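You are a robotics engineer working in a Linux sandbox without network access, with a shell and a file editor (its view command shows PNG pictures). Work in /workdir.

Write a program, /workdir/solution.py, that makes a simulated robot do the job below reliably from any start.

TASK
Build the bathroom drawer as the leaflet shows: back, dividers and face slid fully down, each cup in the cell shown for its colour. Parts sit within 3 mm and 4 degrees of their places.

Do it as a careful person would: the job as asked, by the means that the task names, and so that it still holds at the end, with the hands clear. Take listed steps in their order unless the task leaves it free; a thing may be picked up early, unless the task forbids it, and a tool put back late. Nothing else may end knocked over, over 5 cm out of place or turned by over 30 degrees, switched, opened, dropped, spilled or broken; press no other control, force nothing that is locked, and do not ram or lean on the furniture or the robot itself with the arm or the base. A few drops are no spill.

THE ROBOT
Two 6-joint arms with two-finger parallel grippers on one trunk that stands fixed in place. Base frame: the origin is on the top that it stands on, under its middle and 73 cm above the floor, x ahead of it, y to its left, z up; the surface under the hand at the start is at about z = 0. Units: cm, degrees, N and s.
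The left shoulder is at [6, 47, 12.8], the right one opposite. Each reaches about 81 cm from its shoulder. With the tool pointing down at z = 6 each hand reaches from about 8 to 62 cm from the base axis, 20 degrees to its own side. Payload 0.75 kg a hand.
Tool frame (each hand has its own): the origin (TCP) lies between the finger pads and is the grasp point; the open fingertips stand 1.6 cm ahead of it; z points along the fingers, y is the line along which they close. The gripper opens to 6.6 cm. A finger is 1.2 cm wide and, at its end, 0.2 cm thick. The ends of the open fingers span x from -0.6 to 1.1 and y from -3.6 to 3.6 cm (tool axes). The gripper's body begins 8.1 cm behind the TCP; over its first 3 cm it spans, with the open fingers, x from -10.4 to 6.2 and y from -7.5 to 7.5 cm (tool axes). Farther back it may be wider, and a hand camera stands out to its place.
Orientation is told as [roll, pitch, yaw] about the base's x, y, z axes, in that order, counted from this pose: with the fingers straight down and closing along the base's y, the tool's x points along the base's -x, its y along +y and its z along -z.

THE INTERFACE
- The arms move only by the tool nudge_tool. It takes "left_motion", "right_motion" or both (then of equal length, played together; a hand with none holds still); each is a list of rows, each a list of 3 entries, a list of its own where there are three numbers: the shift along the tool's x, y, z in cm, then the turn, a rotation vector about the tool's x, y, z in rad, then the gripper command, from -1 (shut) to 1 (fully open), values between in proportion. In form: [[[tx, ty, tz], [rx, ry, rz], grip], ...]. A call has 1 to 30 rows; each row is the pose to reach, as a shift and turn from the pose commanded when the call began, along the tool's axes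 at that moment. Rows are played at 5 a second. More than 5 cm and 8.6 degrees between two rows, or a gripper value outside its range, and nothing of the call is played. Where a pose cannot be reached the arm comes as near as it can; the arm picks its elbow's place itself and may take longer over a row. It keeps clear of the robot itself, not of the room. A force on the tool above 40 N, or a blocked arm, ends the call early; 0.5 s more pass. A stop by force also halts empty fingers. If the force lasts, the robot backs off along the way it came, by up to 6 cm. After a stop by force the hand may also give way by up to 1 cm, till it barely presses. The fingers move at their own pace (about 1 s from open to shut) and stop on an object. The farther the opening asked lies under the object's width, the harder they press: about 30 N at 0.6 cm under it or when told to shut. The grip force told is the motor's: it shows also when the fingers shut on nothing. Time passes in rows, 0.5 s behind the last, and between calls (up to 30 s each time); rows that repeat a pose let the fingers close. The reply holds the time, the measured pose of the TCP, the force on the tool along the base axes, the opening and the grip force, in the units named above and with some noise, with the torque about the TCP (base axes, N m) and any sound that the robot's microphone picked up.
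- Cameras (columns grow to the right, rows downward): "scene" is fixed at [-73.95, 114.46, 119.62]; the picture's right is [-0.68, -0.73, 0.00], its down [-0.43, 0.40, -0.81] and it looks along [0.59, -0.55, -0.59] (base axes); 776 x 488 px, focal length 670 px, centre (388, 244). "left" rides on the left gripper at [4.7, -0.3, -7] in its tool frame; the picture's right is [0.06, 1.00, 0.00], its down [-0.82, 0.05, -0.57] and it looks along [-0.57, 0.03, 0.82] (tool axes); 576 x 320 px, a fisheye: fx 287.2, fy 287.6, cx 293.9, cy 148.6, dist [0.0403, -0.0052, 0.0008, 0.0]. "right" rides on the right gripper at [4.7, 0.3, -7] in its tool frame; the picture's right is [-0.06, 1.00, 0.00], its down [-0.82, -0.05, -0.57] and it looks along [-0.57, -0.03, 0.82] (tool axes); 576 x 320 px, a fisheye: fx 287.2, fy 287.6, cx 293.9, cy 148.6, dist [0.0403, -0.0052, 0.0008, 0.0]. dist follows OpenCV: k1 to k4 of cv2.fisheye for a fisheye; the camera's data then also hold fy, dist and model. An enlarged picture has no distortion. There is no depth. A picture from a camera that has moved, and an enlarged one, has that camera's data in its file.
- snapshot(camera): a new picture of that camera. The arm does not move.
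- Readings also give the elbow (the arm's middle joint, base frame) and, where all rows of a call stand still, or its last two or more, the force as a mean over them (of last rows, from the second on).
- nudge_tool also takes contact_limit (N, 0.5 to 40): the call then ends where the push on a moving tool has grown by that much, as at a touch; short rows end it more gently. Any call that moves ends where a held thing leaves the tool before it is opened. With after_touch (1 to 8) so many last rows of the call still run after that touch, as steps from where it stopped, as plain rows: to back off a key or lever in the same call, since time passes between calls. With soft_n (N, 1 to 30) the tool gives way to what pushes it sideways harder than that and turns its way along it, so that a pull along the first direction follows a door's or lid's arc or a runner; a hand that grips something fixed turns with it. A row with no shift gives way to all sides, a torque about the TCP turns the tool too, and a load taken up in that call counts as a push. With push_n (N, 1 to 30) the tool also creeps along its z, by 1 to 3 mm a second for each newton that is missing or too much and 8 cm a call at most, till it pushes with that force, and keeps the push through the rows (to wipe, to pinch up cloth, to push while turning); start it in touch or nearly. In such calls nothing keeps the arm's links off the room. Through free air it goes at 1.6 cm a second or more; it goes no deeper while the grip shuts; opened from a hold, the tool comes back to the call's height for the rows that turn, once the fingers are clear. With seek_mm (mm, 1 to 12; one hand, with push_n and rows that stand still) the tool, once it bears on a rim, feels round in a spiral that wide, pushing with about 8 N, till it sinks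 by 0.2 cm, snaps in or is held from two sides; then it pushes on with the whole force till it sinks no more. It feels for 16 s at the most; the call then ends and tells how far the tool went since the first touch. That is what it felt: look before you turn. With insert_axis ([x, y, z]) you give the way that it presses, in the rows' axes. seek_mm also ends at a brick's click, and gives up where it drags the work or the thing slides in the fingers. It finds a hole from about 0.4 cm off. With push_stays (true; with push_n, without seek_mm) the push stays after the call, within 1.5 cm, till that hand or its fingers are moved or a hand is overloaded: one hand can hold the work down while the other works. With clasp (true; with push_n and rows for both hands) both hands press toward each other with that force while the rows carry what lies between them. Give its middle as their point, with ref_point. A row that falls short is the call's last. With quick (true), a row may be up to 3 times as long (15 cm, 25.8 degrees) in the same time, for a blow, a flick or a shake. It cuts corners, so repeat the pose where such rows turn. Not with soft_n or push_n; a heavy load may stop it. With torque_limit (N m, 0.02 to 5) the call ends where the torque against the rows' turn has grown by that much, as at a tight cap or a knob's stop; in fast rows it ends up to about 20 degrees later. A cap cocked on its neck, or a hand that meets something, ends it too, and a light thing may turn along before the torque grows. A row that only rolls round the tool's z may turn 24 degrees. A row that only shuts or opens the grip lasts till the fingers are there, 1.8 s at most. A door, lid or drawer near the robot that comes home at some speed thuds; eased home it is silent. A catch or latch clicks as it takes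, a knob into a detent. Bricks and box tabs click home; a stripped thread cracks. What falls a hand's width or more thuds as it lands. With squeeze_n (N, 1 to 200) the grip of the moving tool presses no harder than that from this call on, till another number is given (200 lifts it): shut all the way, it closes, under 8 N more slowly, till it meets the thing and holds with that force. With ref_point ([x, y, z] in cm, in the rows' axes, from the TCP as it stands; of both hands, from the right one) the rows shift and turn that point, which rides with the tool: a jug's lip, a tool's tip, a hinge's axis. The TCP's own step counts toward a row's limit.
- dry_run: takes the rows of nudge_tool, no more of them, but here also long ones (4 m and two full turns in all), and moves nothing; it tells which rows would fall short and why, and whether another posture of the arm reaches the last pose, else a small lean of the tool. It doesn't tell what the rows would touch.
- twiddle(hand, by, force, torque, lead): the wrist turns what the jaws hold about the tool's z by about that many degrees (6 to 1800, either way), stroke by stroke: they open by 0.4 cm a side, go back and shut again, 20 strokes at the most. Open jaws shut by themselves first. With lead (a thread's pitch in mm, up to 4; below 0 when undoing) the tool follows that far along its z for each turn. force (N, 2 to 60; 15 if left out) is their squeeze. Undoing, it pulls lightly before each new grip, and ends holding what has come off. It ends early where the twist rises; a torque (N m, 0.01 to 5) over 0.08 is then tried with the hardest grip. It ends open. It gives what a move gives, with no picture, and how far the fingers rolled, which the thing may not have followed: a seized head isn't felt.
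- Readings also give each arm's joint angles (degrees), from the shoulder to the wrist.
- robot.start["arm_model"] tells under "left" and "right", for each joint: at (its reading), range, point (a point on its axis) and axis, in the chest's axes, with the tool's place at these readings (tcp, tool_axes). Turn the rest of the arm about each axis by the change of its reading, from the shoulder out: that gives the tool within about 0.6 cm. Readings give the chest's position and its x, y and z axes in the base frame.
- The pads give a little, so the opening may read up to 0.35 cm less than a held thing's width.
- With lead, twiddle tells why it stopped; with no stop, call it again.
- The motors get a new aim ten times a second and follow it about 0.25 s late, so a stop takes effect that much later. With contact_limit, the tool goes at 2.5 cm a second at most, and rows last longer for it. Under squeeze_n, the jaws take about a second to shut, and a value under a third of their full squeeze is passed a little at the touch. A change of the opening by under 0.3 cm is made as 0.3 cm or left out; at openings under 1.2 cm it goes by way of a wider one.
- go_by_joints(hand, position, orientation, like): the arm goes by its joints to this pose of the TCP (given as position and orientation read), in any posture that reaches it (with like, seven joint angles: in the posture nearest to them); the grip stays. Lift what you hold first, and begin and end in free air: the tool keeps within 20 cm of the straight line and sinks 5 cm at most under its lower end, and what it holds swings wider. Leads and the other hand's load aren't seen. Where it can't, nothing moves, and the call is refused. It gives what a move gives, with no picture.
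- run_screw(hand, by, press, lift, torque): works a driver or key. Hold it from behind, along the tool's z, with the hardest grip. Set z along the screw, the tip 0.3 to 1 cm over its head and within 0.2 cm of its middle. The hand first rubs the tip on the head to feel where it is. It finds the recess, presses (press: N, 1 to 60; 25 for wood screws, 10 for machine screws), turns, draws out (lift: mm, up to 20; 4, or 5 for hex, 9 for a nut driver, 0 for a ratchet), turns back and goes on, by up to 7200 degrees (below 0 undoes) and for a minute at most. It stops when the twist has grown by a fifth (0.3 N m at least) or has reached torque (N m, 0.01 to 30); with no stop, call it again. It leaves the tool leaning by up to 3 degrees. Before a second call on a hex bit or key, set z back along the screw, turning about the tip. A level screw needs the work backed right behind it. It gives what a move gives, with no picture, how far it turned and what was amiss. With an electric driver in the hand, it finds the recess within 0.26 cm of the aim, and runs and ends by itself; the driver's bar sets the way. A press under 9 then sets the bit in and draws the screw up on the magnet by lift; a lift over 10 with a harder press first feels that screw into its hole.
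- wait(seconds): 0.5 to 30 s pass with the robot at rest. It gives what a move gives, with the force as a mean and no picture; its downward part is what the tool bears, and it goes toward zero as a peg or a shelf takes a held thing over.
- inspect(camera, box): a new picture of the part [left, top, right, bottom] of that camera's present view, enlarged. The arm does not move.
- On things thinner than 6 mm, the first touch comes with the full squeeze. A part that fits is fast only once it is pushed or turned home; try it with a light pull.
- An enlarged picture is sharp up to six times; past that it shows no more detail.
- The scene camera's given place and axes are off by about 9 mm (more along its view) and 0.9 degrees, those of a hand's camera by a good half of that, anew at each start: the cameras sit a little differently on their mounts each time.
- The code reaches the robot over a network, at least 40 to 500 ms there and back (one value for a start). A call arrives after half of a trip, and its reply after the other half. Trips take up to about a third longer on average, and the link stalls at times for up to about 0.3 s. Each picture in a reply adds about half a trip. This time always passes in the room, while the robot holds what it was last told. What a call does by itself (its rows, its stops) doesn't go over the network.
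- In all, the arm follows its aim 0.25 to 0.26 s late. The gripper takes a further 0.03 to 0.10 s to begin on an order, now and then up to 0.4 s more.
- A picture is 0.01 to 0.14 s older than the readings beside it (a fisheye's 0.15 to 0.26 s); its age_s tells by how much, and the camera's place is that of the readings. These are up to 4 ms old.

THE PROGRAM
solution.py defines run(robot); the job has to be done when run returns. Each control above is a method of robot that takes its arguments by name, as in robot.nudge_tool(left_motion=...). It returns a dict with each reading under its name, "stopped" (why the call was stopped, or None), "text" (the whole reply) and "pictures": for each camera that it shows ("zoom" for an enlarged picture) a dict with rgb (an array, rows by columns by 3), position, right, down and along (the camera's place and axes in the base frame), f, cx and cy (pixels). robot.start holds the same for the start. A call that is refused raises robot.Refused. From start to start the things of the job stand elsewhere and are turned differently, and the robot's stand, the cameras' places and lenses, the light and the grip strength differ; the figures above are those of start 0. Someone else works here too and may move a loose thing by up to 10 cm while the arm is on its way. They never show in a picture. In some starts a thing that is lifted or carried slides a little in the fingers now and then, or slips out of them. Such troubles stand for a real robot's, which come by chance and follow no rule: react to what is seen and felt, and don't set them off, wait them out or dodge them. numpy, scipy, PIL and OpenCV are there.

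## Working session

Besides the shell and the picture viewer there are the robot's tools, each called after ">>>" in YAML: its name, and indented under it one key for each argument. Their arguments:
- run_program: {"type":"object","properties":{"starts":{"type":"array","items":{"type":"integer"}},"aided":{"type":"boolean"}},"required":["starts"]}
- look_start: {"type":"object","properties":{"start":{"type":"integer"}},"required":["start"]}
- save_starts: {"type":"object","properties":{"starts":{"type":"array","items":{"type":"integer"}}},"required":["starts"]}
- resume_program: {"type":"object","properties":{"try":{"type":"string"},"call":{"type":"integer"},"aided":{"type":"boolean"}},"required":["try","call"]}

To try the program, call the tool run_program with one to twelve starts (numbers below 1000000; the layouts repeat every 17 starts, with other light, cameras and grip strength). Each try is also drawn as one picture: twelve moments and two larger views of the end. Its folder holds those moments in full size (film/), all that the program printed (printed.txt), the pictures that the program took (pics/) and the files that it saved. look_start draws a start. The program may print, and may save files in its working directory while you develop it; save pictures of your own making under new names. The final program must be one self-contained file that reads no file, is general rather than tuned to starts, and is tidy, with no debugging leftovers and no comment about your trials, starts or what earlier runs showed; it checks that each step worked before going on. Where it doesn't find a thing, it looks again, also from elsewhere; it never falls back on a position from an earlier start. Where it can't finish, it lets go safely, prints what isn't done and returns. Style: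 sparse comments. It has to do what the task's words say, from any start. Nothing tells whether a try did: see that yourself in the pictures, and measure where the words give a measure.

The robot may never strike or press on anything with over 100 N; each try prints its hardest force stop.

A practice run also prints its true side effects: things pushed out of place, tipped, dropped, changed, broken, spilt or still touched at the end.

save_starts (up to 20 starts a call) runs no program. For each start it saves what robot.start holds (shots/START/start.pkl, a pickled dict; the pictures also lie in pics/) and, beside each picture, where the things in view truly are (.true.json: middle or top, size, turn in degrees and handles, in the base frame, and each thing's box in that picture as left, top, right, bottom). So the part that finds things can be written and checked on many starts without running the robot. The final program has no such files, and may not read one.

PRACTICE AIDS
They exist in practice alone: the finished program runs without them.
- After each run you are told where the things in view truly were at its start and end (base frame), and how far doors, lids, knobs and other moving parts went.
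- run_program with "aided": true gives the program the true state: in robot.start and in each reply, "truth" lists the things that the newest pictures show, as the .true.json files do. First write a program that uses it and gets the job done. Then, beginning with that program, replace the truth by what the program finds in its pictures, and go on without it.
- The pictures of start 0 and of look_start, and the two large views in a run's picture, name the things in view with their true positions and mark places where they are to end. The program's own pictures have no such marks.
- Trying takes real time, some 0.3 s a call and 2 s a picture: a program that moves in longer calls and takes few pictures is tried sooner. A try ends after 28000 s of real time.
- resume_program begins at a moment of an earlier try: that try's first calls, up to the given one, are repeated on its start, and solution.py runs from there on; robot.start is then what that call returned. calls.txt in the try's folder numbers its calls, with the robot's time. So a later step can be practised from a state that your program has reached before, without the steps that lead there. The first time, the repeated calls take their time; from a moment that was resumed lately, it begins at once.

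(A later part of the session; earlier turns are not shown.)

>>> run_program:
  starts: [102,103,104,105,106,107,108,109,110,111,112,113]

```text
start 102: the program ran to its end; ended at 1804 s after 742 calls; force stops 0; side effects: none; picture: runs/036_start102/film.png
truly, at the start (base frame, cm): drawer shell middle [26.2, 1.2, 4.7], turned 80.0 degrees; drawer back middle [31.5, -24.8, 4.4], turned 0.0 degrees; long divider middle [31.5, -16.0, 3.5], turned 0.0 degrees; long divider middle [31.5, -20.3, 3.5], turned 0.0 degrees; short divider middle [33.5, 23.0, 3.5], turned 0.0 degrees; short divider middle [33.5, 27.0, 3.5], turned 0.0 degrees; short divider middle [33.5, 31.0, 3.5], turned 0.0 degrees; square cup middle [24.0, 44.5, 4.0], turned 149.0 degrees; square cup middle [11.2, 20.2, 2.5], turned -177.0 degrees; square cup middle [36.0, 40.3, 4.3], turned -154.0 degrees; square cup middle [17.7, 27.6, 4.3], turned -13.0 degrees; bathroom drawer face middle [27.2, -40.0, 2.3], turned -26.0 degrees; drawer kit board middle [31.5, 4.0, 1.4], turned -90.0 degrees; leaflet middle [56.8, 42.0, 13.3], turned -90.0 degrees
truly, at the end (base frame, cm): drawer shell middle [26.3, 1.3, 4.7], turned 80.0 degrees; drawer back middle [17.2, 2.9, 5.0], turned -100.0 degrees; long divider middle [29.3, 0.7, 4.1], turned 80.0 degrees; long divider middle [23.4, 1.7, 4.1], turned -100.0 degrees; short divider middle [26.3, 1.3, 4.1], turned 170.0 degrees; short divider middle [25.3, -4.8, 4.1], turned -10.0 degrees; short divider middle [27.4, 7.2, 4.1], turned 170.0 degrees; square cup middle [24.7, -7.6, 4.9], turned -99.0 degrees; square cup middle [27.8, 10.3, 4.9], turned 81.0 degrees; square cup middle [19.9, -0.8, 4.9], turned -10.0 degrees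; square cup middle [32.7, 3.1, 4.9], turned -98.0 degrees; bathroom drawer face middle [38.2, -0.8, 6.0], turned 80.0 degrees; leaflet middle [56.8, 42.0, 13.3], turned -90.0 degrees
The drawer is built.

start 103: the program ran to its end; ended at 2060 s after 920 calls; force stops 0; side effects: none; picture: runs/036_start103/film.png
truly, at the start (base frame, cm): drawer shell middle [30.1, 4.5, 4.7], turned -11.0 degrees; drawer back middle [31.5, -24.8, 4.4], turned 0.0 degrees; long divider middle [31.5, -16.0, 3.5], turned 0.0 degrees; long divider middle [31.5, -20.3, 3.5], turned 0.0 degrees; short divider middle [33.5, 23.0, 3.5], turned 0.0 degrees; short divider middle [33.5, 27.0, 3.5], turned 0.0 degrees; short divider middle [33.5, 31.0, 3.5], turned 0.0 degrees; square cup middle [19.6, 42.9, 4.3], turned 88.0 degrees; square cup middle [35.3, 38.5, 4.3], turned -90.0 degrees; square cup middle [42.9, 38.5, 4.3], turned -90.0 degrees; square cup middle [17.0, 24.5, 4.3], turned 39.0 degrees; bathroom drawer face middle [31.6, -41.3, 2.0], turned -10.0 degrees; leaflet middle [56.8, 42.0, 13.3], turned -90.0 degrees; drawer kit board middle [31.5, 4.0, 1.4], turned -90.0 degrees
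truly, at the end (base frame, cm): drawer shell middle [30.2, 4.4, 4.7], turned -11.0 degrees; drawer back middle [31.9, 13.4, 5.0], turned -11.0 degrees; long divider middle [30.8, 7.3, 4.1], turned -11.0 degrees; long divider middle [29.6, 1.4, 4.1], turned -11.0 degrees; short divider middle [30.2, 4.3, 4.1], turned 79.0 degrees; short divider middle [24.3, 5.5, 4.1], turned 79.0 degrees; short divider middle [36.1, 3.2, 4.1], turned 78.0 degrees; square cup middle [31.9, -2.1, 4.9], turned -12.0 degrees; square cup middle [28.4, 10.9, 4.9], turned 168.0 degrees; square cup middle [39.0, 2.7, 4.9], turned -12.0 degrees; square cup middle [21.2, 6.1, 4.9], turned -12.0 degrees; bathroom drawer face middle [27.9, -7.5, 6.0], turned -11.0 degrees; leaflet middle [56.8, 42.0, 13.3], turned -90.0 degrees
The drawer is built.

start 104: the program ran to its end; ended at 1986 s after 964 calls; force stops 0; side effects: none; picture: runs/036_start104/film.png
truly, at the start (base frame, cm): drawer shell middle [30.6, 3.6, 4.7], turned -18.0 degrees; drawer back middle [31.5, -24.8, 4.4], turned 0.0 degrees; long divider middle [31.5, -16.0, 3.5], turned 0.0 degrees; long divider middle [31.5, -20.3, 3.5], turned 0.0 degrees; short divider middle [33.5, 23.0, 3.5], turned 0.0 degrees; short divider middle [33.5, 27.0, 3.5], turned 0.0 degrees; short divider middle [33.5, 31.0, 3.5], turned 0.0 degrees; square cup middle [18.4, 32.2, 4.3], turned 79.0 degrees; square cup middle [36.0, 35.7, 4.3], turned 14.0 degrees; square cup middle [19.3, 24.1, 4.3], turned 51.0 degrees; square cup middle [22.6, 40.8, 4.3], turned -94.0 degrees; bathroom drawer face middle [31.5, -31.3, 6.0], turned 0.0 degrees; drawer kit board middle [31.5, 4.0, 1.4], turned -90.0 degrees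; leaflet middle [56.8, 42.0, 13.3], turned -90.0 degrees
truly, at the end (base frame, cm): drawer shell middle [30.6, 3.6, 4.7], turned -18.0 degrees; drawer back middle [33.5, 12.3, 5.0], turned -18.0 degrees; long divider middle [31.5, 6.4, 4.1], turned -18.0 degrees; long divider middle [29.6, 0.6, 4.1], turned -18.0 degrees; short divider middle [30.6, 3.5, 4.1], turned 72.0 degrees; short divider middle [24.8, 5.4, 4.1], turned 72.0 degrees; short divider middle [36.3, 1.7, 4.1], turned -108.0 degrees; square cup middle [22.0, 6.3, 4.9], turned -17.0 degrees; square cup middle [39.1, 0.8, 4.9], turned 162.0 degrees; square cup middle [29.6, 10.2, 4.9], turned 73.0 degrees; square cup middle [31.7, -3.3, 4.9], turned -18.0 degrees; bathroom drawer face middle [26.9, -7.9, 6.0], turned -18.0 degrees; leaflet middle [56.8, 42.0, 13.3], turned -90.0 degrees
The drawer is built.

start 105: the program ran to its end; ended at 1791 s after 789 calls; force stops 0; side effects: none; picture: runs/036_start105/film.png
truly, at the start (base frame, cm): drawer shell middle [25.5, -2.8, 4.7], turned 164.0 degrees; drawer back middle [31.5, -34.8, 4.4], turned 0.0 degrees; long divider middle [31.5, -26.0, 3.5], turned 0.0 degrees; long divider middle [31.5, -30.3, 3.5], turned 0.0 degrees; short divider middle [33.5, 13.0, 3.5], turned 0.0 degrees; short divider middle [33.5, 17.0, 3.5], turned 0.0 degrees; short divider middle [33.5, 21.0, 3.5], turned 0.0 degrees; square cup middle [17.3, 17.0, 4.3], turned -6.0 degrees; square cup middle [18.4, 38.9, 2.5], turned -18.0 degrees; square cup middle [42.9, 28.5, 4.3], turned -90.0 degrees; square cup middle [27.7, 28.5, 4.3], turned -90.0 degrees; bathroom drawer face middle [34.5, -44.4, 6.0], turned 0.0 degrees; drawer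 kit board middle [31.5, -6.0, 1.4], turned -90.0 degrees; leaflet middle [56.8, 32.0, 13.3], turned -90.0 degrees
truly, at the end (base frame, cm): drawer shell middle [25.5, -2.6, 4.7], turned 164.0 degrees; drawer back middle [22.9, -11.4, 5.0], turned 164.0 degrees; long divider middle [24.7, -5.5, 4.1], turned 164.0 degrees; long divider middle [26.4, 0.3, 4.1], turned -16.0 degrees; short divider middle [25.6, -2.6, 4.1], turned -106.0 degrees; short divider middle [31.4, -4.3, 4.1], turned -106.0 degrees; short divider middle [19.8, -0.9, 4.1], turned -106.0 degrees; square cup middle [24.4, 4.1, 4.9], turned -14.0 degrees; square cup middle [16.9, 0.0, 4.9], turned -105.0 degrees; square cup middle [26.9, -9.3, 4.9], turned -106.0 degrees; square cup middle [34.3, -5.1, 4.9], turned -17.0 degrees; bathroom drawer face middle [29.0, 9.0, 6.0], turned 164.0 degrees; leaflet middle [56.8, 32.0, 13.3], turned -90.0 degrees
The drawer is built.

start 106: the program ran to its end; ended at 1570 s after 753 calls; force stops 0; side effects: none; picture: runs/036_start106/film.png
truly, at the start (base frame, cm): drawer shell middle [29.7, -4.6, 4.7], turned 21.0 degrees; drawer back middle [31.5, -34.8, 4.4], turned 0.0 degrees; long divider middle [31.5, -26.0, 3.5], turned 0.0 degrees; long divider middle [31.5, -30.3, 3.5], turned 0.0 degrees; short divider middle [33.5, 13.0, 3.5], turned 0.0 degrees; short divider middle [33.5, 17.0, 3.5], turned 0.0 degrees; short divider middle [33.5, 21.0, 3.5], turned 0.0 degrees; square cup middle [20.4, 17.2, 4.3], turned 8.0 degrees; square cup middle [35.3, 28.5, 4.3], turned -90.0 degrees; square cup middle [42.9, 28.5, 4.3], turned -90.0 degrees; square cup middle [19.5, 38.4, 2.5], turned -73.0 degrees; bathroom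 drawer face middle [31.5, -41.3, 6.0], turned 0.0 degrees; drawer kit board middle [31.5, -6.0, 1.4], turned -90.0 degrees; leaflet middle [56.8, 32.0, 13.3], turned -90.0 degrees
truly, at the end (base frame, cm): drawer shell middle [29.7, -4.6, 4.7], turned 20.0 degrees; drawer back middle [26.5, 4.0, 5.0], turned -160.0 degrees; long divider middle [28.7, -1.8, 4.1], turned 20.0 degrees; long divider middle [30.8, -7.5, 4.1], turned 20.0 degrees; short divider middle [29.7, -4.7, 4.1], turned -70.0 degrees; short divider middle [24.1, -6.8, 4.1], turned 111.0 degrees; short divider middle [35.4, -2.5, 4.1], turned 111.0 degrees; square cup middle [21.4, -7.7, 4.9], turned 111.0 degrees; square cup middle [38.2, -1.6, 4.9], turned 20.0 degrees; square cup middle [25.0, 0.0, 4.9], turned 20.0 degrees; square cup middle [34.8, -9.1, 4.9], turned -159.0 degrees; bathroom drawer face middle [33.9, -15.9, 6.0], turned 21.0 degrees; leaflet middle [56.8, 32.0, 13.3], turned -90.0 degrees; drawer kit board middle [31.5, -6.0, 1.4], turned -90.0 degrees
The drawer is built.

start 107: the program ran to its end; ended at 1827 s after 883 calls; force stops 0; side effects: none; picture: runs/036_start107/film.png
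truly, at the start (base frame, cm): drawer shell middle [36.2, 7.9, 4.7], turned -4.0 degrees; drawer back middle [31.5, -24.8, 4.4], turned 0.0 degrees; long divider middle [31.5, -16.0, 3.5], turned 0.0 degrees; long divider middle [31.5, -20.3, 3.5], turned 0.0 degrees; short divider middle [33.5, 23.0, 3.5], turned 0.0 degrees; short divider middle [33.5, 27.0, 3.5], turned 0.0 degrees; short divider middle [33.5, 31.0, 3.5], turned 0.0 degrees; square cup middle [13.9, 31.4, 3.7], turned -81.0 degrees; square cup middle [14.6, 22.6, 3.9], turned -20.0 degrees; square cup middle [42.9, 38.5, 4.3], turned -90.0 degrees; square cup middle [33.5, 37.7, 4.3], turned -157.0 degrees; bathroom drawer face middle [31.5, -31.3, 6.0], turned 0.0 degrees; leaflet middle [56.8, 42.0, 13.3], turned -90.0 degrees; drawer kit board middle [31.5, 4.0, 1.4], turned -90.0 degrees
truly, at the end (base frame, cm): drawer shell middle [36.3, 7.9, 4.7], turned -4.0 degrees; drawer back middle [36.9, 17.0, 5.0], turned -4.0 degrees; long divider middle [36.0, 4.8, 4.1], turned -4.0 degrees; long divider middle [36.5, 10.8, 4.1], turned -4.0 degrees; short divider middle [36.3, 7.8, 4.1], turned 86.0 degrees; short divider middle [30.2, 8.2, 4.1], turned 86.0 degrees; short divider middle [42.3, 7.4, 4.1], turned 86.0 degrees; square cup middle [27.3, 8.3, 4.9], turned -4.0 degrees; square cup middle [33.7, 14.0, 4.9], turned -5.0 degrees; square cup middle [45.1, 7.1, 4.9], turned -4.0 degrees; square cup middle [38.7, 1.6, 4.9], turned -95.0 degrees; bathroom drawer face middle [35.4, -4.2, 6.0], turned -4.0 degrees; leaflet middle [56.8, 42.0, 13.3], turned -90.0 degrees
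The drawer is built.

start 108: the program ran to its end; ended at 2010 s after 782 calls; force stops 0; side effects: none; picture: runs/036_start108/film.png
truly, at the start (base frame, cm): drawer shell middle [36.5, -8.9, 4.7], turned -95.0 degrees; drawer back middle [31.5, -34.8, 4.4], turned 0.0 degrees; long divider middle [31.5, -26.0, 3.5], turned 0.0 degrees; long divider middle [31.5, -30.3, 3.5], turned 0.0 degrees; short divider middle [33.5, 13.0, 3.5], turned 0.0 degrees; short divider middle [33.5, 17.0, 3.5], turned 0.0 degrees; short divider middle [33.5, 21.0, 3.5], turned 0.0 degrees; square cup middle [18.4, 7.4, 4.3], turned 14.0 degrees; square cup middle [11.8, 17.1, 2.5], turned 14.0 degrees; square cup middle [42.9, 28.5, 4.3], turned -90.0 degrees; square cup middle [20.4, 30.5, 4.3], turned 12.0 degrees; bathroom drawer face middle [31.5, -41.3, 6.0], turned 0.0 degrees; drawer kit board middle [31.5, -6.0, 1.4], turned -90.0 degrees; leaflet middle [56.8, 32.0, 13.3], turned -90.0 degrees
truly, at the end (base frame, cm): drawer shell middle [36.5, -8.9, 4.7], turned -95.0 degrees; drawer back middle [45.6, -9.8, 5.0], turned -95.0 degrees; long divider middle [33.4, -8.7, 4.1], turned -95.0 degrees; long divider middle [39.4, -9.2, 4.1], turned -95.0 degrees; short divider middle [37.0, -2.9, 4.1], turned -5.0 degrees; short divider middle [36.4, -8.9, 4.1], turned 174.0 degrees; short divider middle [35.8, -14.9, 4.1], turned -5.0 degrees; square cup middle [37.3, 0.0, 4.9], turned -5.0 degrees; square cup middle [35.5, -17.9, 4.9], turned 174.0 degrees; square cup middle [42.5, -6.6, 4.9], turned -95.0 degrees; square cup middle [30.1, -11.4, 4.9], turned 86.0 degrees; bathroom drawer face middle [24.4, -7.7, 6.0], turned -95.0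 degrees; leaflet middle [56.8, 32.0, 13.3], turned -90.0 degrees
The drawer is built.

start 109: the program ran to its end; ended at 1649 s after 786 calls; force stops 0; side effects: none; picture: runs/036_start109/film.png
truly, at the start (base frame, cm): drawer shell middle [24.3, 3.8, 4.7], turned 22.0 degrees; drawer back middle [31.5, -24.8, 4.4], turned 0.0 degrees; long divider middle [31.5, -16.0, 3.5], turned 0.0 degrees; long divider middle [31.5, -20.3, 3.5], turned 0.0 degrees; short divider middle [33.5, 23.0, 3.5], turned 0.0 degrees; short divider middle [33.5, 27.0, 3.5], turned 0.0 degrees; short divider middle [33.5, 31.0, 3.5], turned 0.0 degrees; square cup middle [18.4, 30.0, 4.3], turned 30.0 degrees; square cup middle [19.8, 38.5, 4.3], turned -38.0 degrees; square cup middle [42.9, 38.5, 4.3], turned -90.0 degrees; square cup middle [35.7, 40.1, 4.3], turned 73.0 degrees; bathroom drawer face middle [31.5, -31.3, 6.0], turned 0.0 degrees; drawer kit board middle [31.5, 4.0, 1.4], turned -90.0 degrees; leaflet middle [56.8, 42.0, 13.3], turned -90.0 degrees
truly, at the end (base frame, cm): drawer shell middle [24.3, 3.8, 4.7], turned 21.0 degrees; drawer back middle [21.0, 12.4, 5.0], turned -159.0 degrees; long divider middle [23.2, 6.6, 4.1], turned 21.0 degrees; long divider middle [25.4, 1.0, 4.1], turned 21.0 degrees; short divider middle [29.9, 6.0, 4.1], turned 112.0 degrees; short divider middle [24.3, 3.8, 4.1], turned 112.0 degrees; short divider middle [18.7, 1.6, 4.1], turned 112.0 degrees; square cup middle [29.5, -0.7, 4.9], turned 111.0 degrees; square cup middle [32.9, 7.0, 4.9], turned 21.0 degrees; square cup middle [19.2, 8.1, 4.9], turned -159.0 degrees; square cup middle [16.0, 0.4, 4.9], turned 111.0 degrees; bathroom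 drawer face middle [28.8, -7.4, 6.0], turned 21.0 degrees; leaflet middle [56.8, 42.0, 13.3], turned -90.0 degrees
The drawer is built.

start 110: the program ran to its end; ended at 2084 s after 960 calls; force stops 0; side effects: none; picture: runs/036_start110/film.png
truly, at the start (base frame, cm): drawer shell middle [31.7, -9.9, 4.7], turned 8.0 degrees; drawer back middle [31.5, -34.8, 4.4], turned 0.0 degrees; long divider middle [31.5, -26.0, 3.5], turned 0.0 degrees; long divider middle [31.5, -30.3, 3.5], turned 0.0 degrees; short divider middle [33.5, 13.0, 3.5], turned 0.0 degrees; short divider middle [33.5, 17.0, 3.5], turned 0.0 degrees; short divider middle [33.5, 21.0, 3.5], turned 0.0 degrees; square cup middle [19.9, 30.2, 4.3], turned -90.0 degrees; square cup middle [29.6, 29.4, 4.3], turned -66.0 degrees; square cup middle [17.1, 11.6, 4.3], turned 147.0 degrees; square cup middle [19.8, 21.6, 4.3], turned 124.0 degrees; bathroom drawer face middle [31.5, -41.3, 6.0], turned 0.0 degrees; drawer kit board middle [31.5, -6.0, 1.4], turned -90.0 degrees; leaflet middle [56.8, 32.0, 13.3], turned -90.0 degrees
truly, at the end (base frame, cm): drawer shell middle [31.7, -9.8, 4.7], turned 8.0 degrees; drawer back middle [30.5, -0.7, 5.0], turned 8.0 degrees; long divider middle [31.4, -6.9, 4.1], turned 8.0 degrees; long divider middle [32.2, -12.9, 4.1], turned 8.0 degrees; short divider middle [31.8, -9.9, 4.1], turned 98.0 degrees; short divider middle [37.8, -9.1, 4.1], turned 98.0 degrees; short divider middle [25.8, -10.7, 4.1], turned -82.0 degrees; square cup middle [22.9, -11.0, 4.9], turned 98.0 degrees; square cup middle [27.9, -4.2, 4.9], turned 9.0 degrees; square cup middle [40.7, -8.5, 4.9], turned 98.0 degrees; square cup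 middle [35.5, -15.5, 4.9], turned -81.0 degrees; bathroom drawer face middle [33.4, -21.8, 6.0], turned 8.0 degrees; leaflet middle [56.8, 32.0, 13.3], turned -90.0 degrees; drawer kit board middle [31.5, -6.0, 1.4], turned -90.0 degrees
The drawer is built.

start 111: the program ran to its end; ended at 1765 s after 742 calls; force stops 0; side effects: none; picture: runs/036_start111/film.png
truly, at the start (base frame, cm): drawer shell middle [22.6, 3.4, 4.7], turned 118.0 degrees; drawer back middle [31.5, -24.8, 4.4], turned 0.0 degrees; long divider middle [31.5, -16.0, 3.5], turned 0.0 degrees; long divider middle [31.5, -20.3, 3.5], turned 0.0 degrees; short divider middle [33.5, 23.0, 3.5], turned 0.0 degrees; short divider middle [33.5, 27.0, 3.5], turned 0.0 degrees; short divider middle [33.5, 31.0, 3.5], turned 0.0 degrees; square cup middle [18.2, 38.5, 4.3], turned -138.0 degrees; square cup middle [17.4, 27.7, 4.3], turned -129.0 degrees; square cup middle [35.4, 40.9, 4.3], turned -64.0 degrees; square cup middle [27.7, 38.5, 4.3], turned -90.0 degrees; bathroom drawer face middle [27.1, -34.5, 6.0], turned 2.0 degrees; leaflet middle [56.8, 42.0, 13.3], turned -90.0 degrees; drawer kit board middle [31.5, 4.0, 1.4], turned -90.0 degrees
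truly, at the end (base frame, cm): drawer shell middle [22.7, 3.4, 4.7], turned 118.0 degrees; drawer back middle [14.6, -1.0, 5.0], turned 118.0 degrees; long divider middle [20.1, 1.9, 4.1], turned 118.0 degrees; long divider middle [25.4, 4.8, 4.1], turned 118.0 degrees; short divider middle [22.7, 3.4, 4.1], turned -152.0 degrees; short divider middle [25.6, -2.0, 4.1], turned -151.0 degrees; short divider middle [19.9, 8.7, 4.1], turned -152.0 degrees; square cup middle [26.7, 8.9, 4.9], turned -62.0 degrees; square cup middle [18.9, -2.3, 4.9], turned 29.0 degrees; square cup middle [18.5, 11.4, 4.9], turned 30.0 degrees; square cup middle [27.0, -4.6, 4.9], turned -153.0 degrees; bathroom drawer face middle [33.3, 9.1, 6.0], turned 118.0 degrees; leaflet middle [56.8, 42.0, 13.3], turned -90.0 degrees
The drawer is built.

start 112: the program ran to its end; ended at 1753 s after 842 calls; force stops 0; side effects: none; picture: runs/036_start112/film.png
truly, at the start (base frame, cm): drawer shell middle [38.2, 2.2, 4.7], turned -81.0 degrees; drawer back middle [31.5, -24.8, 4.4], turned 0.0 degrees; long divider middle [31.5, -16.0, 3.5], turned 0.0 degrees; long divider middle [31.5, -20.3, 3.5], turned 0.0 degrees; short divider middle [33.5, 23.0, 3.5], turned 0.0 degrees; short divider middle [33.5, 27.0, 3.5], turned 0.0 degrees; short divider middle [33.5, 31.0, 3.5], turned 0.0 degrees; square cup middle [14.1, 12.3, 3.8], turned -13.0 degrees; square cup middle [34.0, 37.9, 4.3], turned -62.0 degrees; square cup middle [42.7, 48.5, 2.5], turned 174.0 degrees; square cup middle [23.6, 40.6, 4.3], turned -49.0 degrees; bathroom drawer face middle [31.5, -31.3, 6.0], turned 0.0 degrees; drawer kit board middle [31.5, 4.0, 1.4], turned -90.0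 degrees; leaflet middle [56.8, 42.0, 13.3], turned -90.0 degrees
truly, at the end (base frame, cm): drawer shell middle [38.2, 2.3, 4.7], turned -81.0 degrees; drawer back middle [47.3, 3.7, 5.0], turned 99.0 degrees; long divider middle [35.2, 1.8, 4.1], turned -81.0 degrees; long divider middle [41.2, 2.7, 4.1], turned 99.0 degrees; short divider middle [38.2, 2.2, 4.1], turned 9.0 degrees; short divider middle [37.3, 8.2, 4.1], turned 9.0 degrees; short divider middle [39.1, -3.8, 4.1], turned -171.0 degrees; square cup middle [32.6, -1.8, 4.9], turned -171.0 degrees; square cup middle [43.6, 6.1, 4.9], turned 100.0 degrees; square cup middle [39.6, -6.6, 4.9], turned -81.0 degrees; square cup middle [36.8, 11.3, 4.9], turned 98.0 degrees; bathroom drawer face middle [26.3, 0.4, 6.0], turned -81.0 degrees; leaflet middle [56.8, 42.0, 13.3], turned -90.0 degrees
The drawer is built.

start 113: the program ran to its end; ended at 2120 s after 950 calls; force stops 0; side effects: none; picture: runs/036_start113/film.png
truly, at the start (base frame, cm): drawer shell middle [33.6, 4.0, 4.7], turned -90.0 degrees; drawer back middle [31.5, -24.8, 4.4], turned 0.0 degrees; long divider middle [31.5, -16.0, 3.5], turned 0.0 degrees; long divider middle [31.5, -20.3, 3.5], turned 0.0 degrees; short divider middle [33.5, 23.0, 3.5], turned 0.0 degrees; short divider middle [33.5, 27.0, 3.5], turned 0.0 degrees; short divider middle [33.5, 31.0, 3.5], turned 0.0 degrees; square cup middle [14.3, 10.7, 3.8], turned -77.0 degrees; square cup middle [35.3, 38.5, 4.3], turned -90.0 degrees; square cup middle [42.9, 38.5, 4.3], turned -90.0 degrees; square cup middle [26.3, 48.4, 2.5], turned -75.0 degrees; bathroom drawer face middle [31.5, -31.3, 6.0], turned 0.0 degrees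; leaflet middle [56.8, 42.0, 13.3], turned -90.0 degrees
truly, at the end (base frame, cm): drawer shell middle [33.7, 4.1, 4.7], turned -90.0 degrees; drawer back middle [42.9, 4.2, 5.0], turned -90.0 degrees; long divider middle [36.7, 4.1, 4.1], turned 90.0 degrees; long divider middle [30.7, 4.1, 4.1], turned 90.0 degrees; short divider middle [33.7, 4.1, 4.1], turned 0.0 degrees; short divider middle [33.7, 10.1, 4.1], turned 0.0 degrees; short divider middle [33.7, -2.0, 4.1], turned 1.0 degrees; square cup middle [27.8, 1.2, 4.9], turned 91.0 degrees; square cup middle [33.7, -4.9, 4.9], turned 3.0 degrees; square cup middle [39.8, 7.1, 4.9], turned -89.0 degrees; square cup middle [33.5, 13.2, 4.9], turned -91.0 degrees; bathroom drawer face middle [21.6, 4.0, 6.0], turned -90.0 degrees; leaflet middle [56.8, 42.0, 13.3], turned -90.0 degrees
The drawer is built.
```

```bash
cd /workdir && ls runs/036_start102 runs/036_start102/film && ls runs/036_start102/pics | head -5 && ls runs/036_start102/pics | wc -l
cat > measure036.py <<'EOF'
import numpy as np
E = {
102: ([26.3,1.3,80],[17.2,2.9,-100],[[29.3,.7,80],[23.4,1.7,-100]],[[26.3,1.3,170],[25.3,-4.8,-10],[27.4,7.2,170]],[[24.7,-7.6,-99],[27.8,10.3,81],[19.9,-.8,-10],[32.7,3.1,-98]],[38.2,-.8,80]),
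103: ([30.2,4.4,-11],[31.9,13.4,-11],[[30.8,7.3,-11],[29.6,1.4,-11]],[[30.2,4.3,79],[24.3,5.5,79],[36.1,3.2,78]],[[31.9,-2.1,-12],[28.4,10.9,168],[39,2.7,-12],[21.2,6.1,-12]],[27.9,-7.5,-11]),
104: ([30.6,3.6,-18],[33.5,12.3,-18],[[31.5,6.4,-18],[29.6,.6,-18]],[[30.6,3.5,72],[24.8,5.4,72],[36.3,1.7,-108]],[[22,6.3,-17],[39.1,.8,162],[29.6,10.2,73],[31.7,-3.3,-18]],[26.9,-7.9,-18]),
105: ([25.5,-2.6,164],[22.9,-11.4,164],[[24.7,-5.5,164],[26.4,.3,-16]],[[25.6,-2.6,-106],[31.4,-4.3,-106],[19.8,-.9,-106]],[[24.4,4.1,-14],[16.9,0,-105],[26.9,-9.3,-106],[34.3,-5.1,-17]],[29,9,164]),
106: ([29.7,-4.6,20],[26.5,4,-160],[[28.7,-1.8,20],[30.8,-7.5,20]],[[29.7,-4.7,-70],[24.1,-6.8,111],[35.4,-2.5,111]],[[21.4,-7.7,111],[38.2,-1.6,20],[25,0,20],[34.8,-9.1,-159]],[33.9,-15.9,21]),
107: ([36.3,7.9,-4],[36.9,17,-4],[[36,4.8,-4],[36.5,10.8,-4]],[[36.3,7.8,86],[30.2,8.2,86],[42.3,7.4,86]],[[27.3,8.3,-4],[33.7,14,-5],[45.1,7.1,-4],[38.7,1.6,-95]],[35.4,-4.2,-4]),
108: ([36.5,-8.9,-95],[45.6,-9.8,-95],[[33.4,-8.7,-95],[39.4,-9.2,-95]],[[37,-2.9,-5],[36.4,-8.9,174],[35.8,-14.9,-5]],[[37.3,0,-5],[35.5,-17.9,174],[42.5,-6.6,-95],[30.1,-11.4,86]],[24.4,-7.7,-95]),
109: ([24.3,3.8,21],[21,12.4,-159],[[23.2,6.6,21],[25.4,1,21]],[[29.9,6,112],[24.3,3.8,112],[18.7,1.6,112]],[[29.5,-.7,111],[32.9,7,21],[19.2,8.1,-159],[16,.4,111]],[28.8,-7.4,21]),
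110: ([31.7,-9.8,8],[30.5,-.7,8],[[31.4,-6.9,8],[32.2,-12.9,8]],[[31.8,-9.9,98],[37.8,-9.1,98],[25.8,-10.7,-82]],[[22.9,-11,98],[27.9,-4.2,9],[40.7,-8.5,98],[35.5,-15.5,-81]],[33.4,-21.8,8]),
111: ([22.7,3.4,118],[14.6,-1,118],[[20.1,1.9,118],[25.4,4.8,118]],[[22.7,3.4,-152],[25.6,-2,-151],[19.9,8.7,-152]],[[26.7,8.9,-62],[18.9,-2.3,29],[18.5,11.4,30],[27,-4.6,-153]],[33.3,9.1,118]),
112: ([38.2,2.3,-81],[47.3,3.7,99],[[35.2,1.8,-81],[41.2,2.7,99]],[[38.2,2.2,9],[37.3,8.2,9],[39.1,-3.8,-171]],[[32.6,-1.8,-171],[43.6,6.1,100],[39.6,-6.6,-81],[36.8,11.3,98]],[26.3,.4,-81]),
113: ([33.7,4.1,-90],[42.9,4.2,-90],[[36.7,4.1,90],[30.7,4.1,90]],[[33.7,4.1,0],[33.7,10.1,0],[33.7,-2,1]],[[27.8,1.2,91],[33.7,-4.9,3],[39.8,7.1,-89],[33.5,13.2,-91]],[21.6,4,-90]),
}
for s,(sh,b,L,S,C,f) in E.items():
    a=np.radians(sh[2]); R=np.array([[np.cos(a),np.sin(a)],[-np.sin(a),np.cos(a)]])
    loc=lambda p:(R@(np.array(p[:2])-sh[:2]))
    ang=lambda p:(p[2]-sh[2]+45)%90-45
    fmt=lambda p:"(%5.2f %6.2f %+d)"%(*loc(p),ang(p))
    print(s,'back',fmt(b),'face',fmt(f),'long',*map(fmt,L)); print('    short',*map(fmt,S)); print('    cups ',*map(fmt,C))
EOF
python measure036.py
```

```text
runs/036_start102:
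calls.txt
film
film.png
pics
printed.txt
solution.py

runs/036_start102/film:
00_0s.png
01_67s.png
02_126s.png
03_186s.png
04_307s.png
05_442s.png
06_615s.png
07_852s.png
08_1180s.png
09_1380s.png
10_1618s.png
11_1804s.png
000_left.json
000_left.png
000_right.json
000_right.png
000_scene.json
346
102 back (-0.00   9.24 +0) face (-0.00 -12.08 +0) long (-0.07  -3.06 +0) (-0.11   2.93 +0)
    short ( 0.00   0.00 +0) (-6.18  -0.07 +0) ( 6.00  -0.06 +0)
    cups  (-9.04   0.03 +1) ( 9.12   0.09 +1) (-3.18   5.94 +0) ( 2.88  -5.99 +2)
103 back (-0.05   9.16 +0) face ( 0.01 -12.12 +0) long ( 0.04   2.96 +0) (-0.02  -3.06 +0)
    short ( 0.02  -0.10 +0) (-6.00  -0.05 +0) ( 6.02  -0.05 -1)
    cups  ( 2.91  -6.06 -1) (-3.01   6.04 -1) ( 8.96   0.01 -1) (-9.16  -0.05 -1)
104 back ( 0.07   9.17 +0) face ( 0.03 -12.08 +0) long (-0.01   2.94 +0) (-0.02  -3.16 +0)
    short ( 0.03  -0.10 +0) (-6.07  -0.08 +0) ( 6.01  -0.05 +0)
    cups  (-9.01  -0.09 +1) ( 8.95  -0.04 +0) (-2.99   5.97 +1) ( 3.18  -6.22 +0)
105 back ( 0.07   9.18 +0) face (-0.17 -12.12 +0) long (-0.03   3.01 +0) (-0.07  -3.04 +0)
    short (-0.10  -0.03 +0) (-6.14   0.01 +0) ( 5.95  -0.06 +0)
    cups  ( 2.90  -6.14 +2) ( 8.98  -0.13 +1) (-3.19   6.05 +0) (-9.15  -0.02 -1)
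106 back (-0.07   9.18 +0) face ( 0.08 -12.06 +1) long ( 0.02   2.97 +0) ( 0.04  -3.10 +0)
    short (-0.03  -0.09 +0) (-6.01  -0.15 +1) ( 6.07   0.02 +1)
    cups  (-8.86  -0.07 +1) ( 9.01  -0.09 +0) (-2.84   5.93 +0) ( 3.25  -5.97 +1)
107 back (-0.04   9.12 +0) face (-0.05 -12.13 +0) long (-0.08  -3.11 +0) (-0.00   2.91 +0)
    short ( 0.01  -0.10 +0) (-6.11  -0.13 +0) ( 6.02  -0.08 +0)
    cups  (-9.01  -0.23 +0) (-3.02   5.90 -1) ( 8.83  -0.18 +0) ( 2.83  -6.12 -1)
108 back ( 0.10   9.14 +0) face (-0.14 -12.16 +0) long ( 0.07  -3.11 +0) ( 0.05   2.92 +0)
    short (-6.02  -0.02 +0) ( 0.01  -0.10 -1) ( 6.04  -0.17 +0)
    cups  (-8.94   0.02 +0) ( 9.05  -0.21 -1) (-2.81   5.78 +0) ( 3.05  -6.16 +1)
109 back ( 0.00   9.21 +0) face ( 0.19 -12.07 +0) long (-0.02   3.01 +0) ( 0.02  -3.01 +0)
    short ( 6.02   0.05 +1) ( 0.00   0.00 +1) (-6.02  -0.05 +1)
    cups  ( 3.24  -6.06 +0) ( 9.18  -0.09 +0) (-3.22   5.84 +0) (-8.97  -0.20 +0)
110 back ( 0.08   9.18 +0) face ( 0.01 -12.12 +0) long ( 0.11   2.91 +0) ( 0.06  -3.14 +0)
    short ( 0.09  -0.11 +0) ( 6.14  -0.16 +0) (-5.97  -0.07 +0)
    cups  (-8.88   0.04 +0) (-2.98   6.07 +1) ( 9.09   0.03 +0) ( 2.97  -6.17 +1)
111 back (-0.08   9.22 +0) face ( 0.06 -12.04 +0) long (-0.10   3.00 +0) (-0.03  -3.04 +0)
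    short ( 0.00   0.00 +0) (-6.13  -0.03 +1) ( 5.99  -0.02 +0)
    cups  ( 2.98  -6.11 +0) (-3.25   6.03 +1) ( 9.04  -0.05 +2) (-9.08  -0.04 -1)
112 back ( 0.04   9.21 +0) face ( 0.02 -12.05 +0) long ( 0.02  -3.04 +0) ( 0.07   3.03 +0)
    short ( 0.10  -0.02 +0) (-5.97   0.03 +0) ( 6.17  -0.07 +0)
    cups  ( 3.17  -6.17 +0) (-2.91   5.93 +1) ( 9.01  -0.01 +0) (-9.11   0.03 -1)
113 back (-0.10   9.20 +0) face ( 0.10 -12.10 +0) long ( 0.00   3.00 +0) (-0.00  -3.00 +0)
    short ( 0.00   0.00 +0) (-6.00   0.00 +0) ( 6.10  -0.00 +1)
    cups  ( 2.90  -5.90 +1) ( 9.00  -0.00 +3) (-3.00   6.10 +1) (-9.10  -0.20 -1)
```

View /workdir/runs/036_start102/film.png

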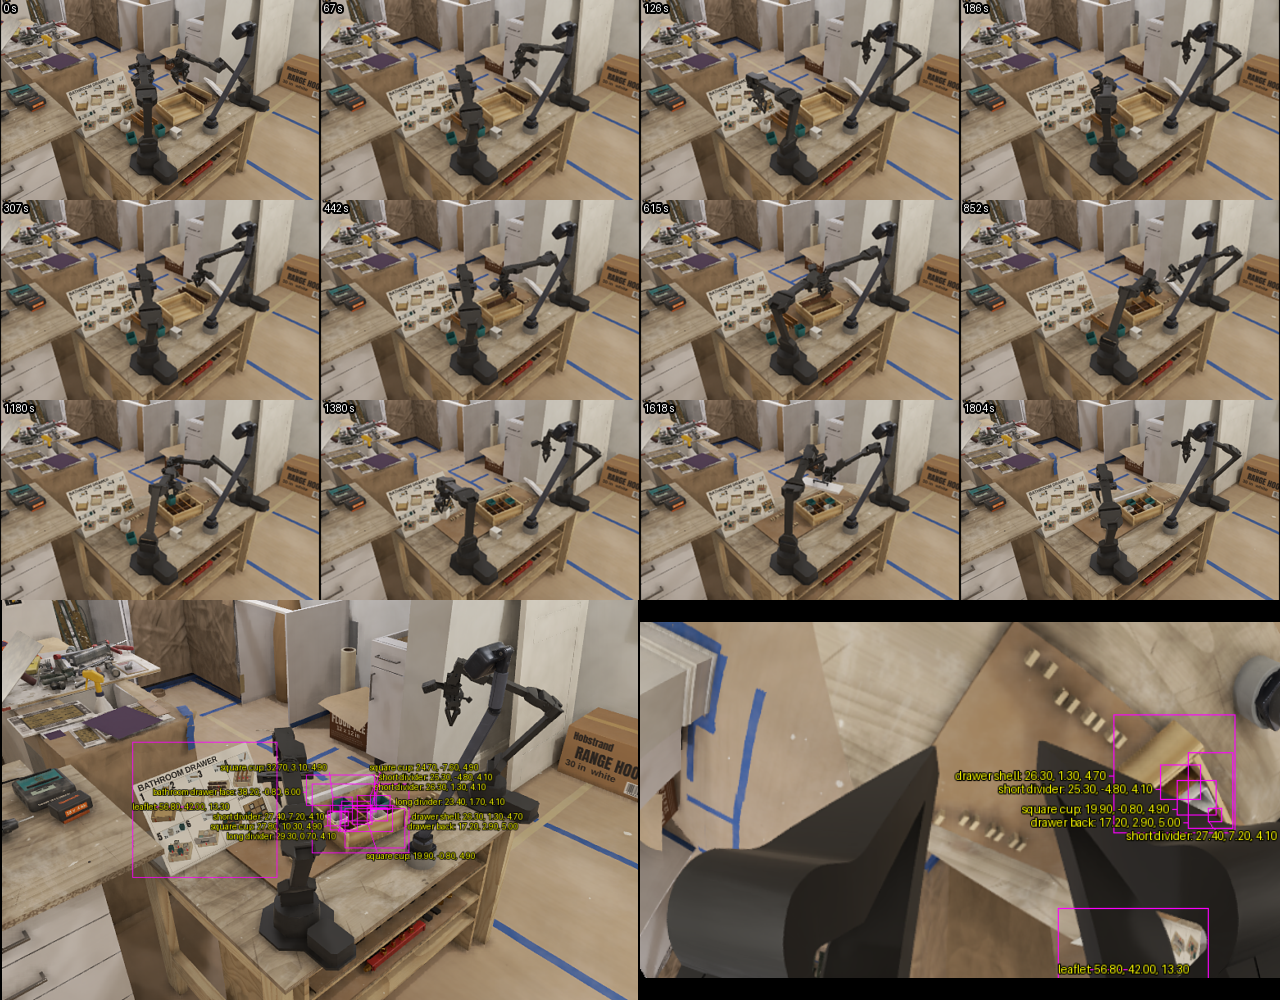

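```bash
cd /workdir && sed -n 1,75p solution.py && grep -n "^def \|^class \|    def " solution.py
```

```text
import contextlib
import copy
import functools
import heapq
import itertools
import math
import re

import cv2
import numpy as np
from scipy.spatial.transform import Rotation

# ---------------------------------------------------------------- geometry

EX, EY, EZ = np.eye(3)
DOWN = np.diag([-1.0, 1.0, -1.0])
rad, deg, inv = np.radians, np.degrees, np.linalg.inv


def unit(v):
    v = np.asarray(v, float)
    return v / (np.linalg.norm(v) + 1e-12)


def rot(v):
    return cv2.Rodrigues(np.asarray(v, float).reshape(3, 1))[0]


def rotvec(R):
    return Rotation.from_matrix(R).as_rotvec()


def rx(a):
    c, s = math.cos(rad(a)), math.sin(rad(a))
    return np.array([[1, 0, 0], [0, c, -s], [0, s, c]])


def ry(a):
    c, s = math.cos(rad(a)), math.sin(rad(a))
    return np.array([[c, 0, s], [0, 1, 0], [-s, 0, c]])


def rz(a):
    c, s = math.cos(rad(a)), math.sin(rad(a))
    return np.array([[c, -s, 0], [s, c, 0], [0, 0, 1]])


def pose(p=(0, 0, 0), R=None):
    T = np.eye(4)
    T[:3, 3] = p
    if R is not None:
        T[:3, :3] = R
    return T


def apply(T, P):
    return np.asarray(P, float) @ T[:3, :3].T + T[:3, 3]


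def shifted(T, d):
    return pose(T[:3, 3] + d, T[:3, :3])


def gap(A, B):
    """Distance in cm and angle in degrees between two poses."""
    c = (np.trace(A[:3, :3].T @ B[:3, :3]) - 1) / 2
    return float(np.linalg.norm(A[:3, 3] - B[:3, 3])), math.degrees(math.acos(max(-1, min(1, c))))


def blend(A, B, t):
    R = A[:3, :3] @ rot(t * rotvec(A[:3, :3].T @ B[:3, :3]))
    return pose(A[:3, 3] + t * (B[:3, 3] - A[:3, 3]), R)


def yaw_of(T):
20:def unit(v):
25:def rot(v):
29:def rotvec(R):
33:def rx(a):
38:def ry(a):
43:def rz(a):
48:def pose(p=(0, 0, 0), R=None):
56:def apply(T, P):
60:def shifted(T, d):
64:def gap(A, B):
70:def blend(A, B, t):
75:def yaw_of(T):
79:def wrap(a, period=360):
83:def axes_zy(z, y):
89:def tool_pose(position, orientation):
94:def tool_angles(T):
98:class Chain:
101:    def __init__(self, model, chest):
113:    def links(self, q):
122:    def fk(self, q):
125:    def solve(self, T, margin=3.0):
145:    def room(self, q):
148:    def ik(self, T, near=None, margin=3.0):
158:class Body:
161:    def __init__(self, boxes, edges, spacing=0.5, outline=(), solid=None):
183:def box_edges(low, high):
189:def hidden_by(boxes, T, points, eye, shrink=0.03):
199:def camera_pose(picture):
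204:class View:
207:    def __init__(self, picture):
219:    def pixels(self, C):
222:    def project(self, P):
225:    def shows(self, uv, border=3):
230:    def colours(self, uv, image=None):
235:    def edge_maps(self, blur):
253:    def edge_scores(self, P, D, poses, blur):
268:    def nearest_edges(self, uv, normal, reach):
288:class Thing:
291:    def __init__(self, body, T, name=""):
295:    def middle(self):
299:def visible_samples(view, thing, others=()):
310:def edge_lines(view, thing, keep):
322:def match_edges(view, thing, keep, reach):
328:def redundancy(body, keep):
332:def vagueness(view, thing, others):
343:class Free:
346:    def __init__(self, owners, pivot, shift, turn, axes=None):
353:    def motion(self, step):
357:    def move(self, step):
365:def refine(pairs, frees, others=(), reaches=(10, 6, 4, 2.5, 2.5)):
394:def support(view, thing, others=()):
405:def motions(free, steps):
412:def search(pairs, free, others=(), blur=5, count=4000, tries=4):
425:    def score(steps, spread):
456:def restore(free, state):
463:def explained(views, things):
478:def sweep(views, body, poses, blur=6, samples=70):
496:def pose_table(rests, spots):
502:def likeliest(views, body, poses, count, apart, blur=6):
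519:def resting(body, R):
525:def grid(xs, ys, step):
529:def fit_of(views, thing, others, exposed=1.0):
541:def mirrored(items, signs=(-1, 1, 1)):
545:def make_shell():
572:def make_divider(half, slots, slotted_top):
589:def make_back_corners(back, cut=0.4):
597:def make_face():
605:def rounded_edge(a, b, radius, first, last, facets):
613:def make_cup():
626:def make_leaflet():
628:    def frame(x0, y0, x1, y1):
637:def make_fingers(width):
661:def make_board():
677:def cell_middle(column, row):
683:class Trouble(Exception):
687:class NoWay(Trouble):
691:class Linkage:
696:    def __init__(self, given, given_mount, errors=np.zeros(19)):
708:    def links(self, q):
712:    def fk(self, q):
715:    def ik(self, T, margin=3.0):
720:class Arm:
727:    def __init__(self, robot, side):
738:    def note(self, reply):
744:    def joints_at(self, T, near):
748:    def call(self, control, **arguments):
757:    def tool(self):
760:    def slack(self, q):
762:        def energy(angles):
770:    def guess_aim(self):
774:    def anchor(self):
784:    def rows(self, start, poses):
788:    def shunning(self, q):
792:    def crowding(self, q):
797:    def permits(self, path, margin=0.0):
812:    def play(self, aims, **options):
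830:    def follow(self, path, touching=False, **options):
847:    def shiver(self, path, amounts, **options):
857:    def joint_path(self, poses):
863:    def line(self, T, step):
869:    def move(self, T, step=0.8, **options):
873:    def ease(self, path):
877:    def settle(self, T, within, tries):
888:    def travel(self, corners):
899:    def set_grip(self, opening, squeeze=200):
904:    def to_fisheye(self, C):
910:    def finger_mask(self, view):
919:    def blank_view(self):
925:    def picture(self, points=None):
944:def pose_error(A, B):
948:def whitener(covariance, shift, turn):
952:def calibrate(arms, views, mounts):
954:    def parts(x):
958:    def residuals(x):
987:def lump(boxes, T=np.eye(4)):
991:def balls_in(box, radius):
1000:def finger_span(depth):
1010:def hand_balls(width):
1021:def hand_body(width):
1030:def body_balls(body):
1034:def moved_balls(T, balls):
1038:def bar(a, b, radius):
1044:def arm_things(arm, q=None, width=None):
1050:def stands(arms):
1061:class Room:
1064:    def __init__(self, things):
1071:    def distances(self, balls):
1077:    def clearance(self, balls):
1081:def arm_balls(arm, q, hand):
1087:def carried_balls(arm):
1092:def find_way(arm, goal, room, margin, rng):
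1096:    def clear(q):
1099:    def length(a, b):
1102:    def passable(i, j):
1151:def level(T, z):
1155:def sliding(owners, pivot, shift, turn):
1159:class Scene:
1162:    def __init__(self, robot):
1171:    def obstacles(self, arm, without=()):
1175:    def go(self, arm, q, margin=2.5):
1187:    def park(self, arm):
1194:    def viewpoints(self, arm, target, distance, steep, count=200, margin=3.0, also=()):
1212:    def wide_look(self, arm, target, first=False):
1221:            def novelty(option):
1228:    def find_mount(self, arm, view):
1241:    def find_board(self, view):
1262:    def register(self, view, doubt):
1269:    def adjust(self):
1279:    def calibrate(self):
1284:    def ground(self, points):
1288:    def facing(self, views, point, count):
1290:        def merit(view):
1295:    def shell_guesses(self, views, middle, turns, known):
1301:    def find_shell(self, views):
1316:    def survey(self):
1354:class Grip:
1361:    def __init__(self, point, approach, across, width, cost, inserts=False, play=1.5):
1366:    def skewed(self, skew):
1371:    def on(self, thing):
1378:def plate_grips(body):
1401:def fallen_grips(body, offsets, face, side):
1420:def cup_grips():
1440:def grips_of(body):
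1451:def strain(arm, q):
1458:def reach_cost(arm, poses, opening, room, margin):
1474:def backed(T, distance):
1479:def hands_on(body):
1484:def hands_apart(body, grip):
1490:def twist_on(grip, body, R):
1500:def meeting(body, giver, given, taker, taken, room):
1526:class Goal:
1531:    def __init__(self, name, body, point, turns, gates, colour=None):
1538:def release_height(body, grip, T, room):
1547:def parting(grip):
1551:def placing(arm, grip, goal, shell, room):
1567:def pick_poses(grip, thing):
1572:def picking(arm, grip, thing, room):
1577:def first_holds(arms, thing, room):
1590:def setting_down(arm, grip, T, room):
1598:def cheapest(holds, arm=None):
1602:def best_chain(body, firsts, lasts, room, bound=math.inf):
1620:    def passing(giver, given, taken):
1640:def resting_poses(body):
1650:def tumbled_turns(body):
1658:def heaped_poses(body, spots, things, cell=0.3):
1667:    def index(xy):
1681:def look_alikes(thing):
1692:def tealness(colours):
1702:class Finder(Scene):
1705:    def room_for(self, thing):
1708:    def sighted(self, arm, things):
1711:    def go_to_best(self, arm, options):
1720:    def go_to_vantage(self, arm, things, also=()):
1726:        def doubt(option):
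1737:    def nearer_first(self, point):
1740:    def view_thing(self, thing, *also):
1749:    def view_spot(self, point, count, steep=(45, 88)):
1766:    def refit(self, views, thing, shift=0.4, turn=3.0, poses=None):
1777:    def buried(self, thing):
1782:    def find_loose(self, views, body, spots, count, heaped):
1795:    def examine(self, thing):
1817:    def discover(self, suggested, name, wanted):
1834:    def seek(self, body, name, near, wanted=1, views=()):
1850:    def find_leaflet(self):
1869:    def read_leaflet(self, leaflet):
1889:    def take_stock(self):
1894:    def find_parts(self):
1907:def squared(grip, in_hand):
1913:def actual_grip(arm):
1919:def corner_offsets(thing, T):
1924:class Handler(Finder):
1926:    def drawer(self):
1929:    def place_drawer(self, T):
1934:    def fit_drawer(self, views, T, shift, turn):
1943:    def track_drawer(self, views):
1953:    def find_drawer(self):
1972:    def follow_drawer(self, views):
1980:    def measure(self, arm, with_drawer=True):
2004:    def watch(self, arm, things, poses=()):
2011:    def close_on(self, arm, grip, thing):
2027:    def let_go(self, arm, opening):
2032:    def lift(self, arm, gently=False):
2040:    def pick(self, arm, grip, thing):
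2053:    def hand_over(self, giver, grip, meeting_pose):
2070:    def set_down(self, arm, T):
2079:    def align(self, arm, target):
2092:    def work_down(self, arm, seat, top, bottom, play):
2102:    def put_in(self, arm, goal):
2105:        def plan():
2111:        def tool_at(height):
2114:        def heights():
2152:    def over_seat(self, part, goal):
2157:    def check_seat(self, part, goal, view=None):
2165:    def off_seat(self, part, seat, view):
2183:class Job(Handler):
2186:    def goals(self):
2195:    def clutter(self, thing):
2200:    def free_spots(self, body, R, room):
2211:    def relay(self, cup, firsts, lasts, room):
2226:    def plan(self, goal, thing):
2247:    def loose_parts(self, goal):
2250:    def lose(self, thing):
2254:    def find_again(self, lost):
2259:    def choose(self, goal):
2280:    def advance(self, goal):
2300:    def recover(self, goal=None):
2317:    def is_done(self, goal):
2320:    def fit_part(self, goal):
2335:    def standing_proud(self):
2347:    def put_aside(self, arm):
2360:    def finish(self):
2370:    def build(self):
2381:def run(robot):
```

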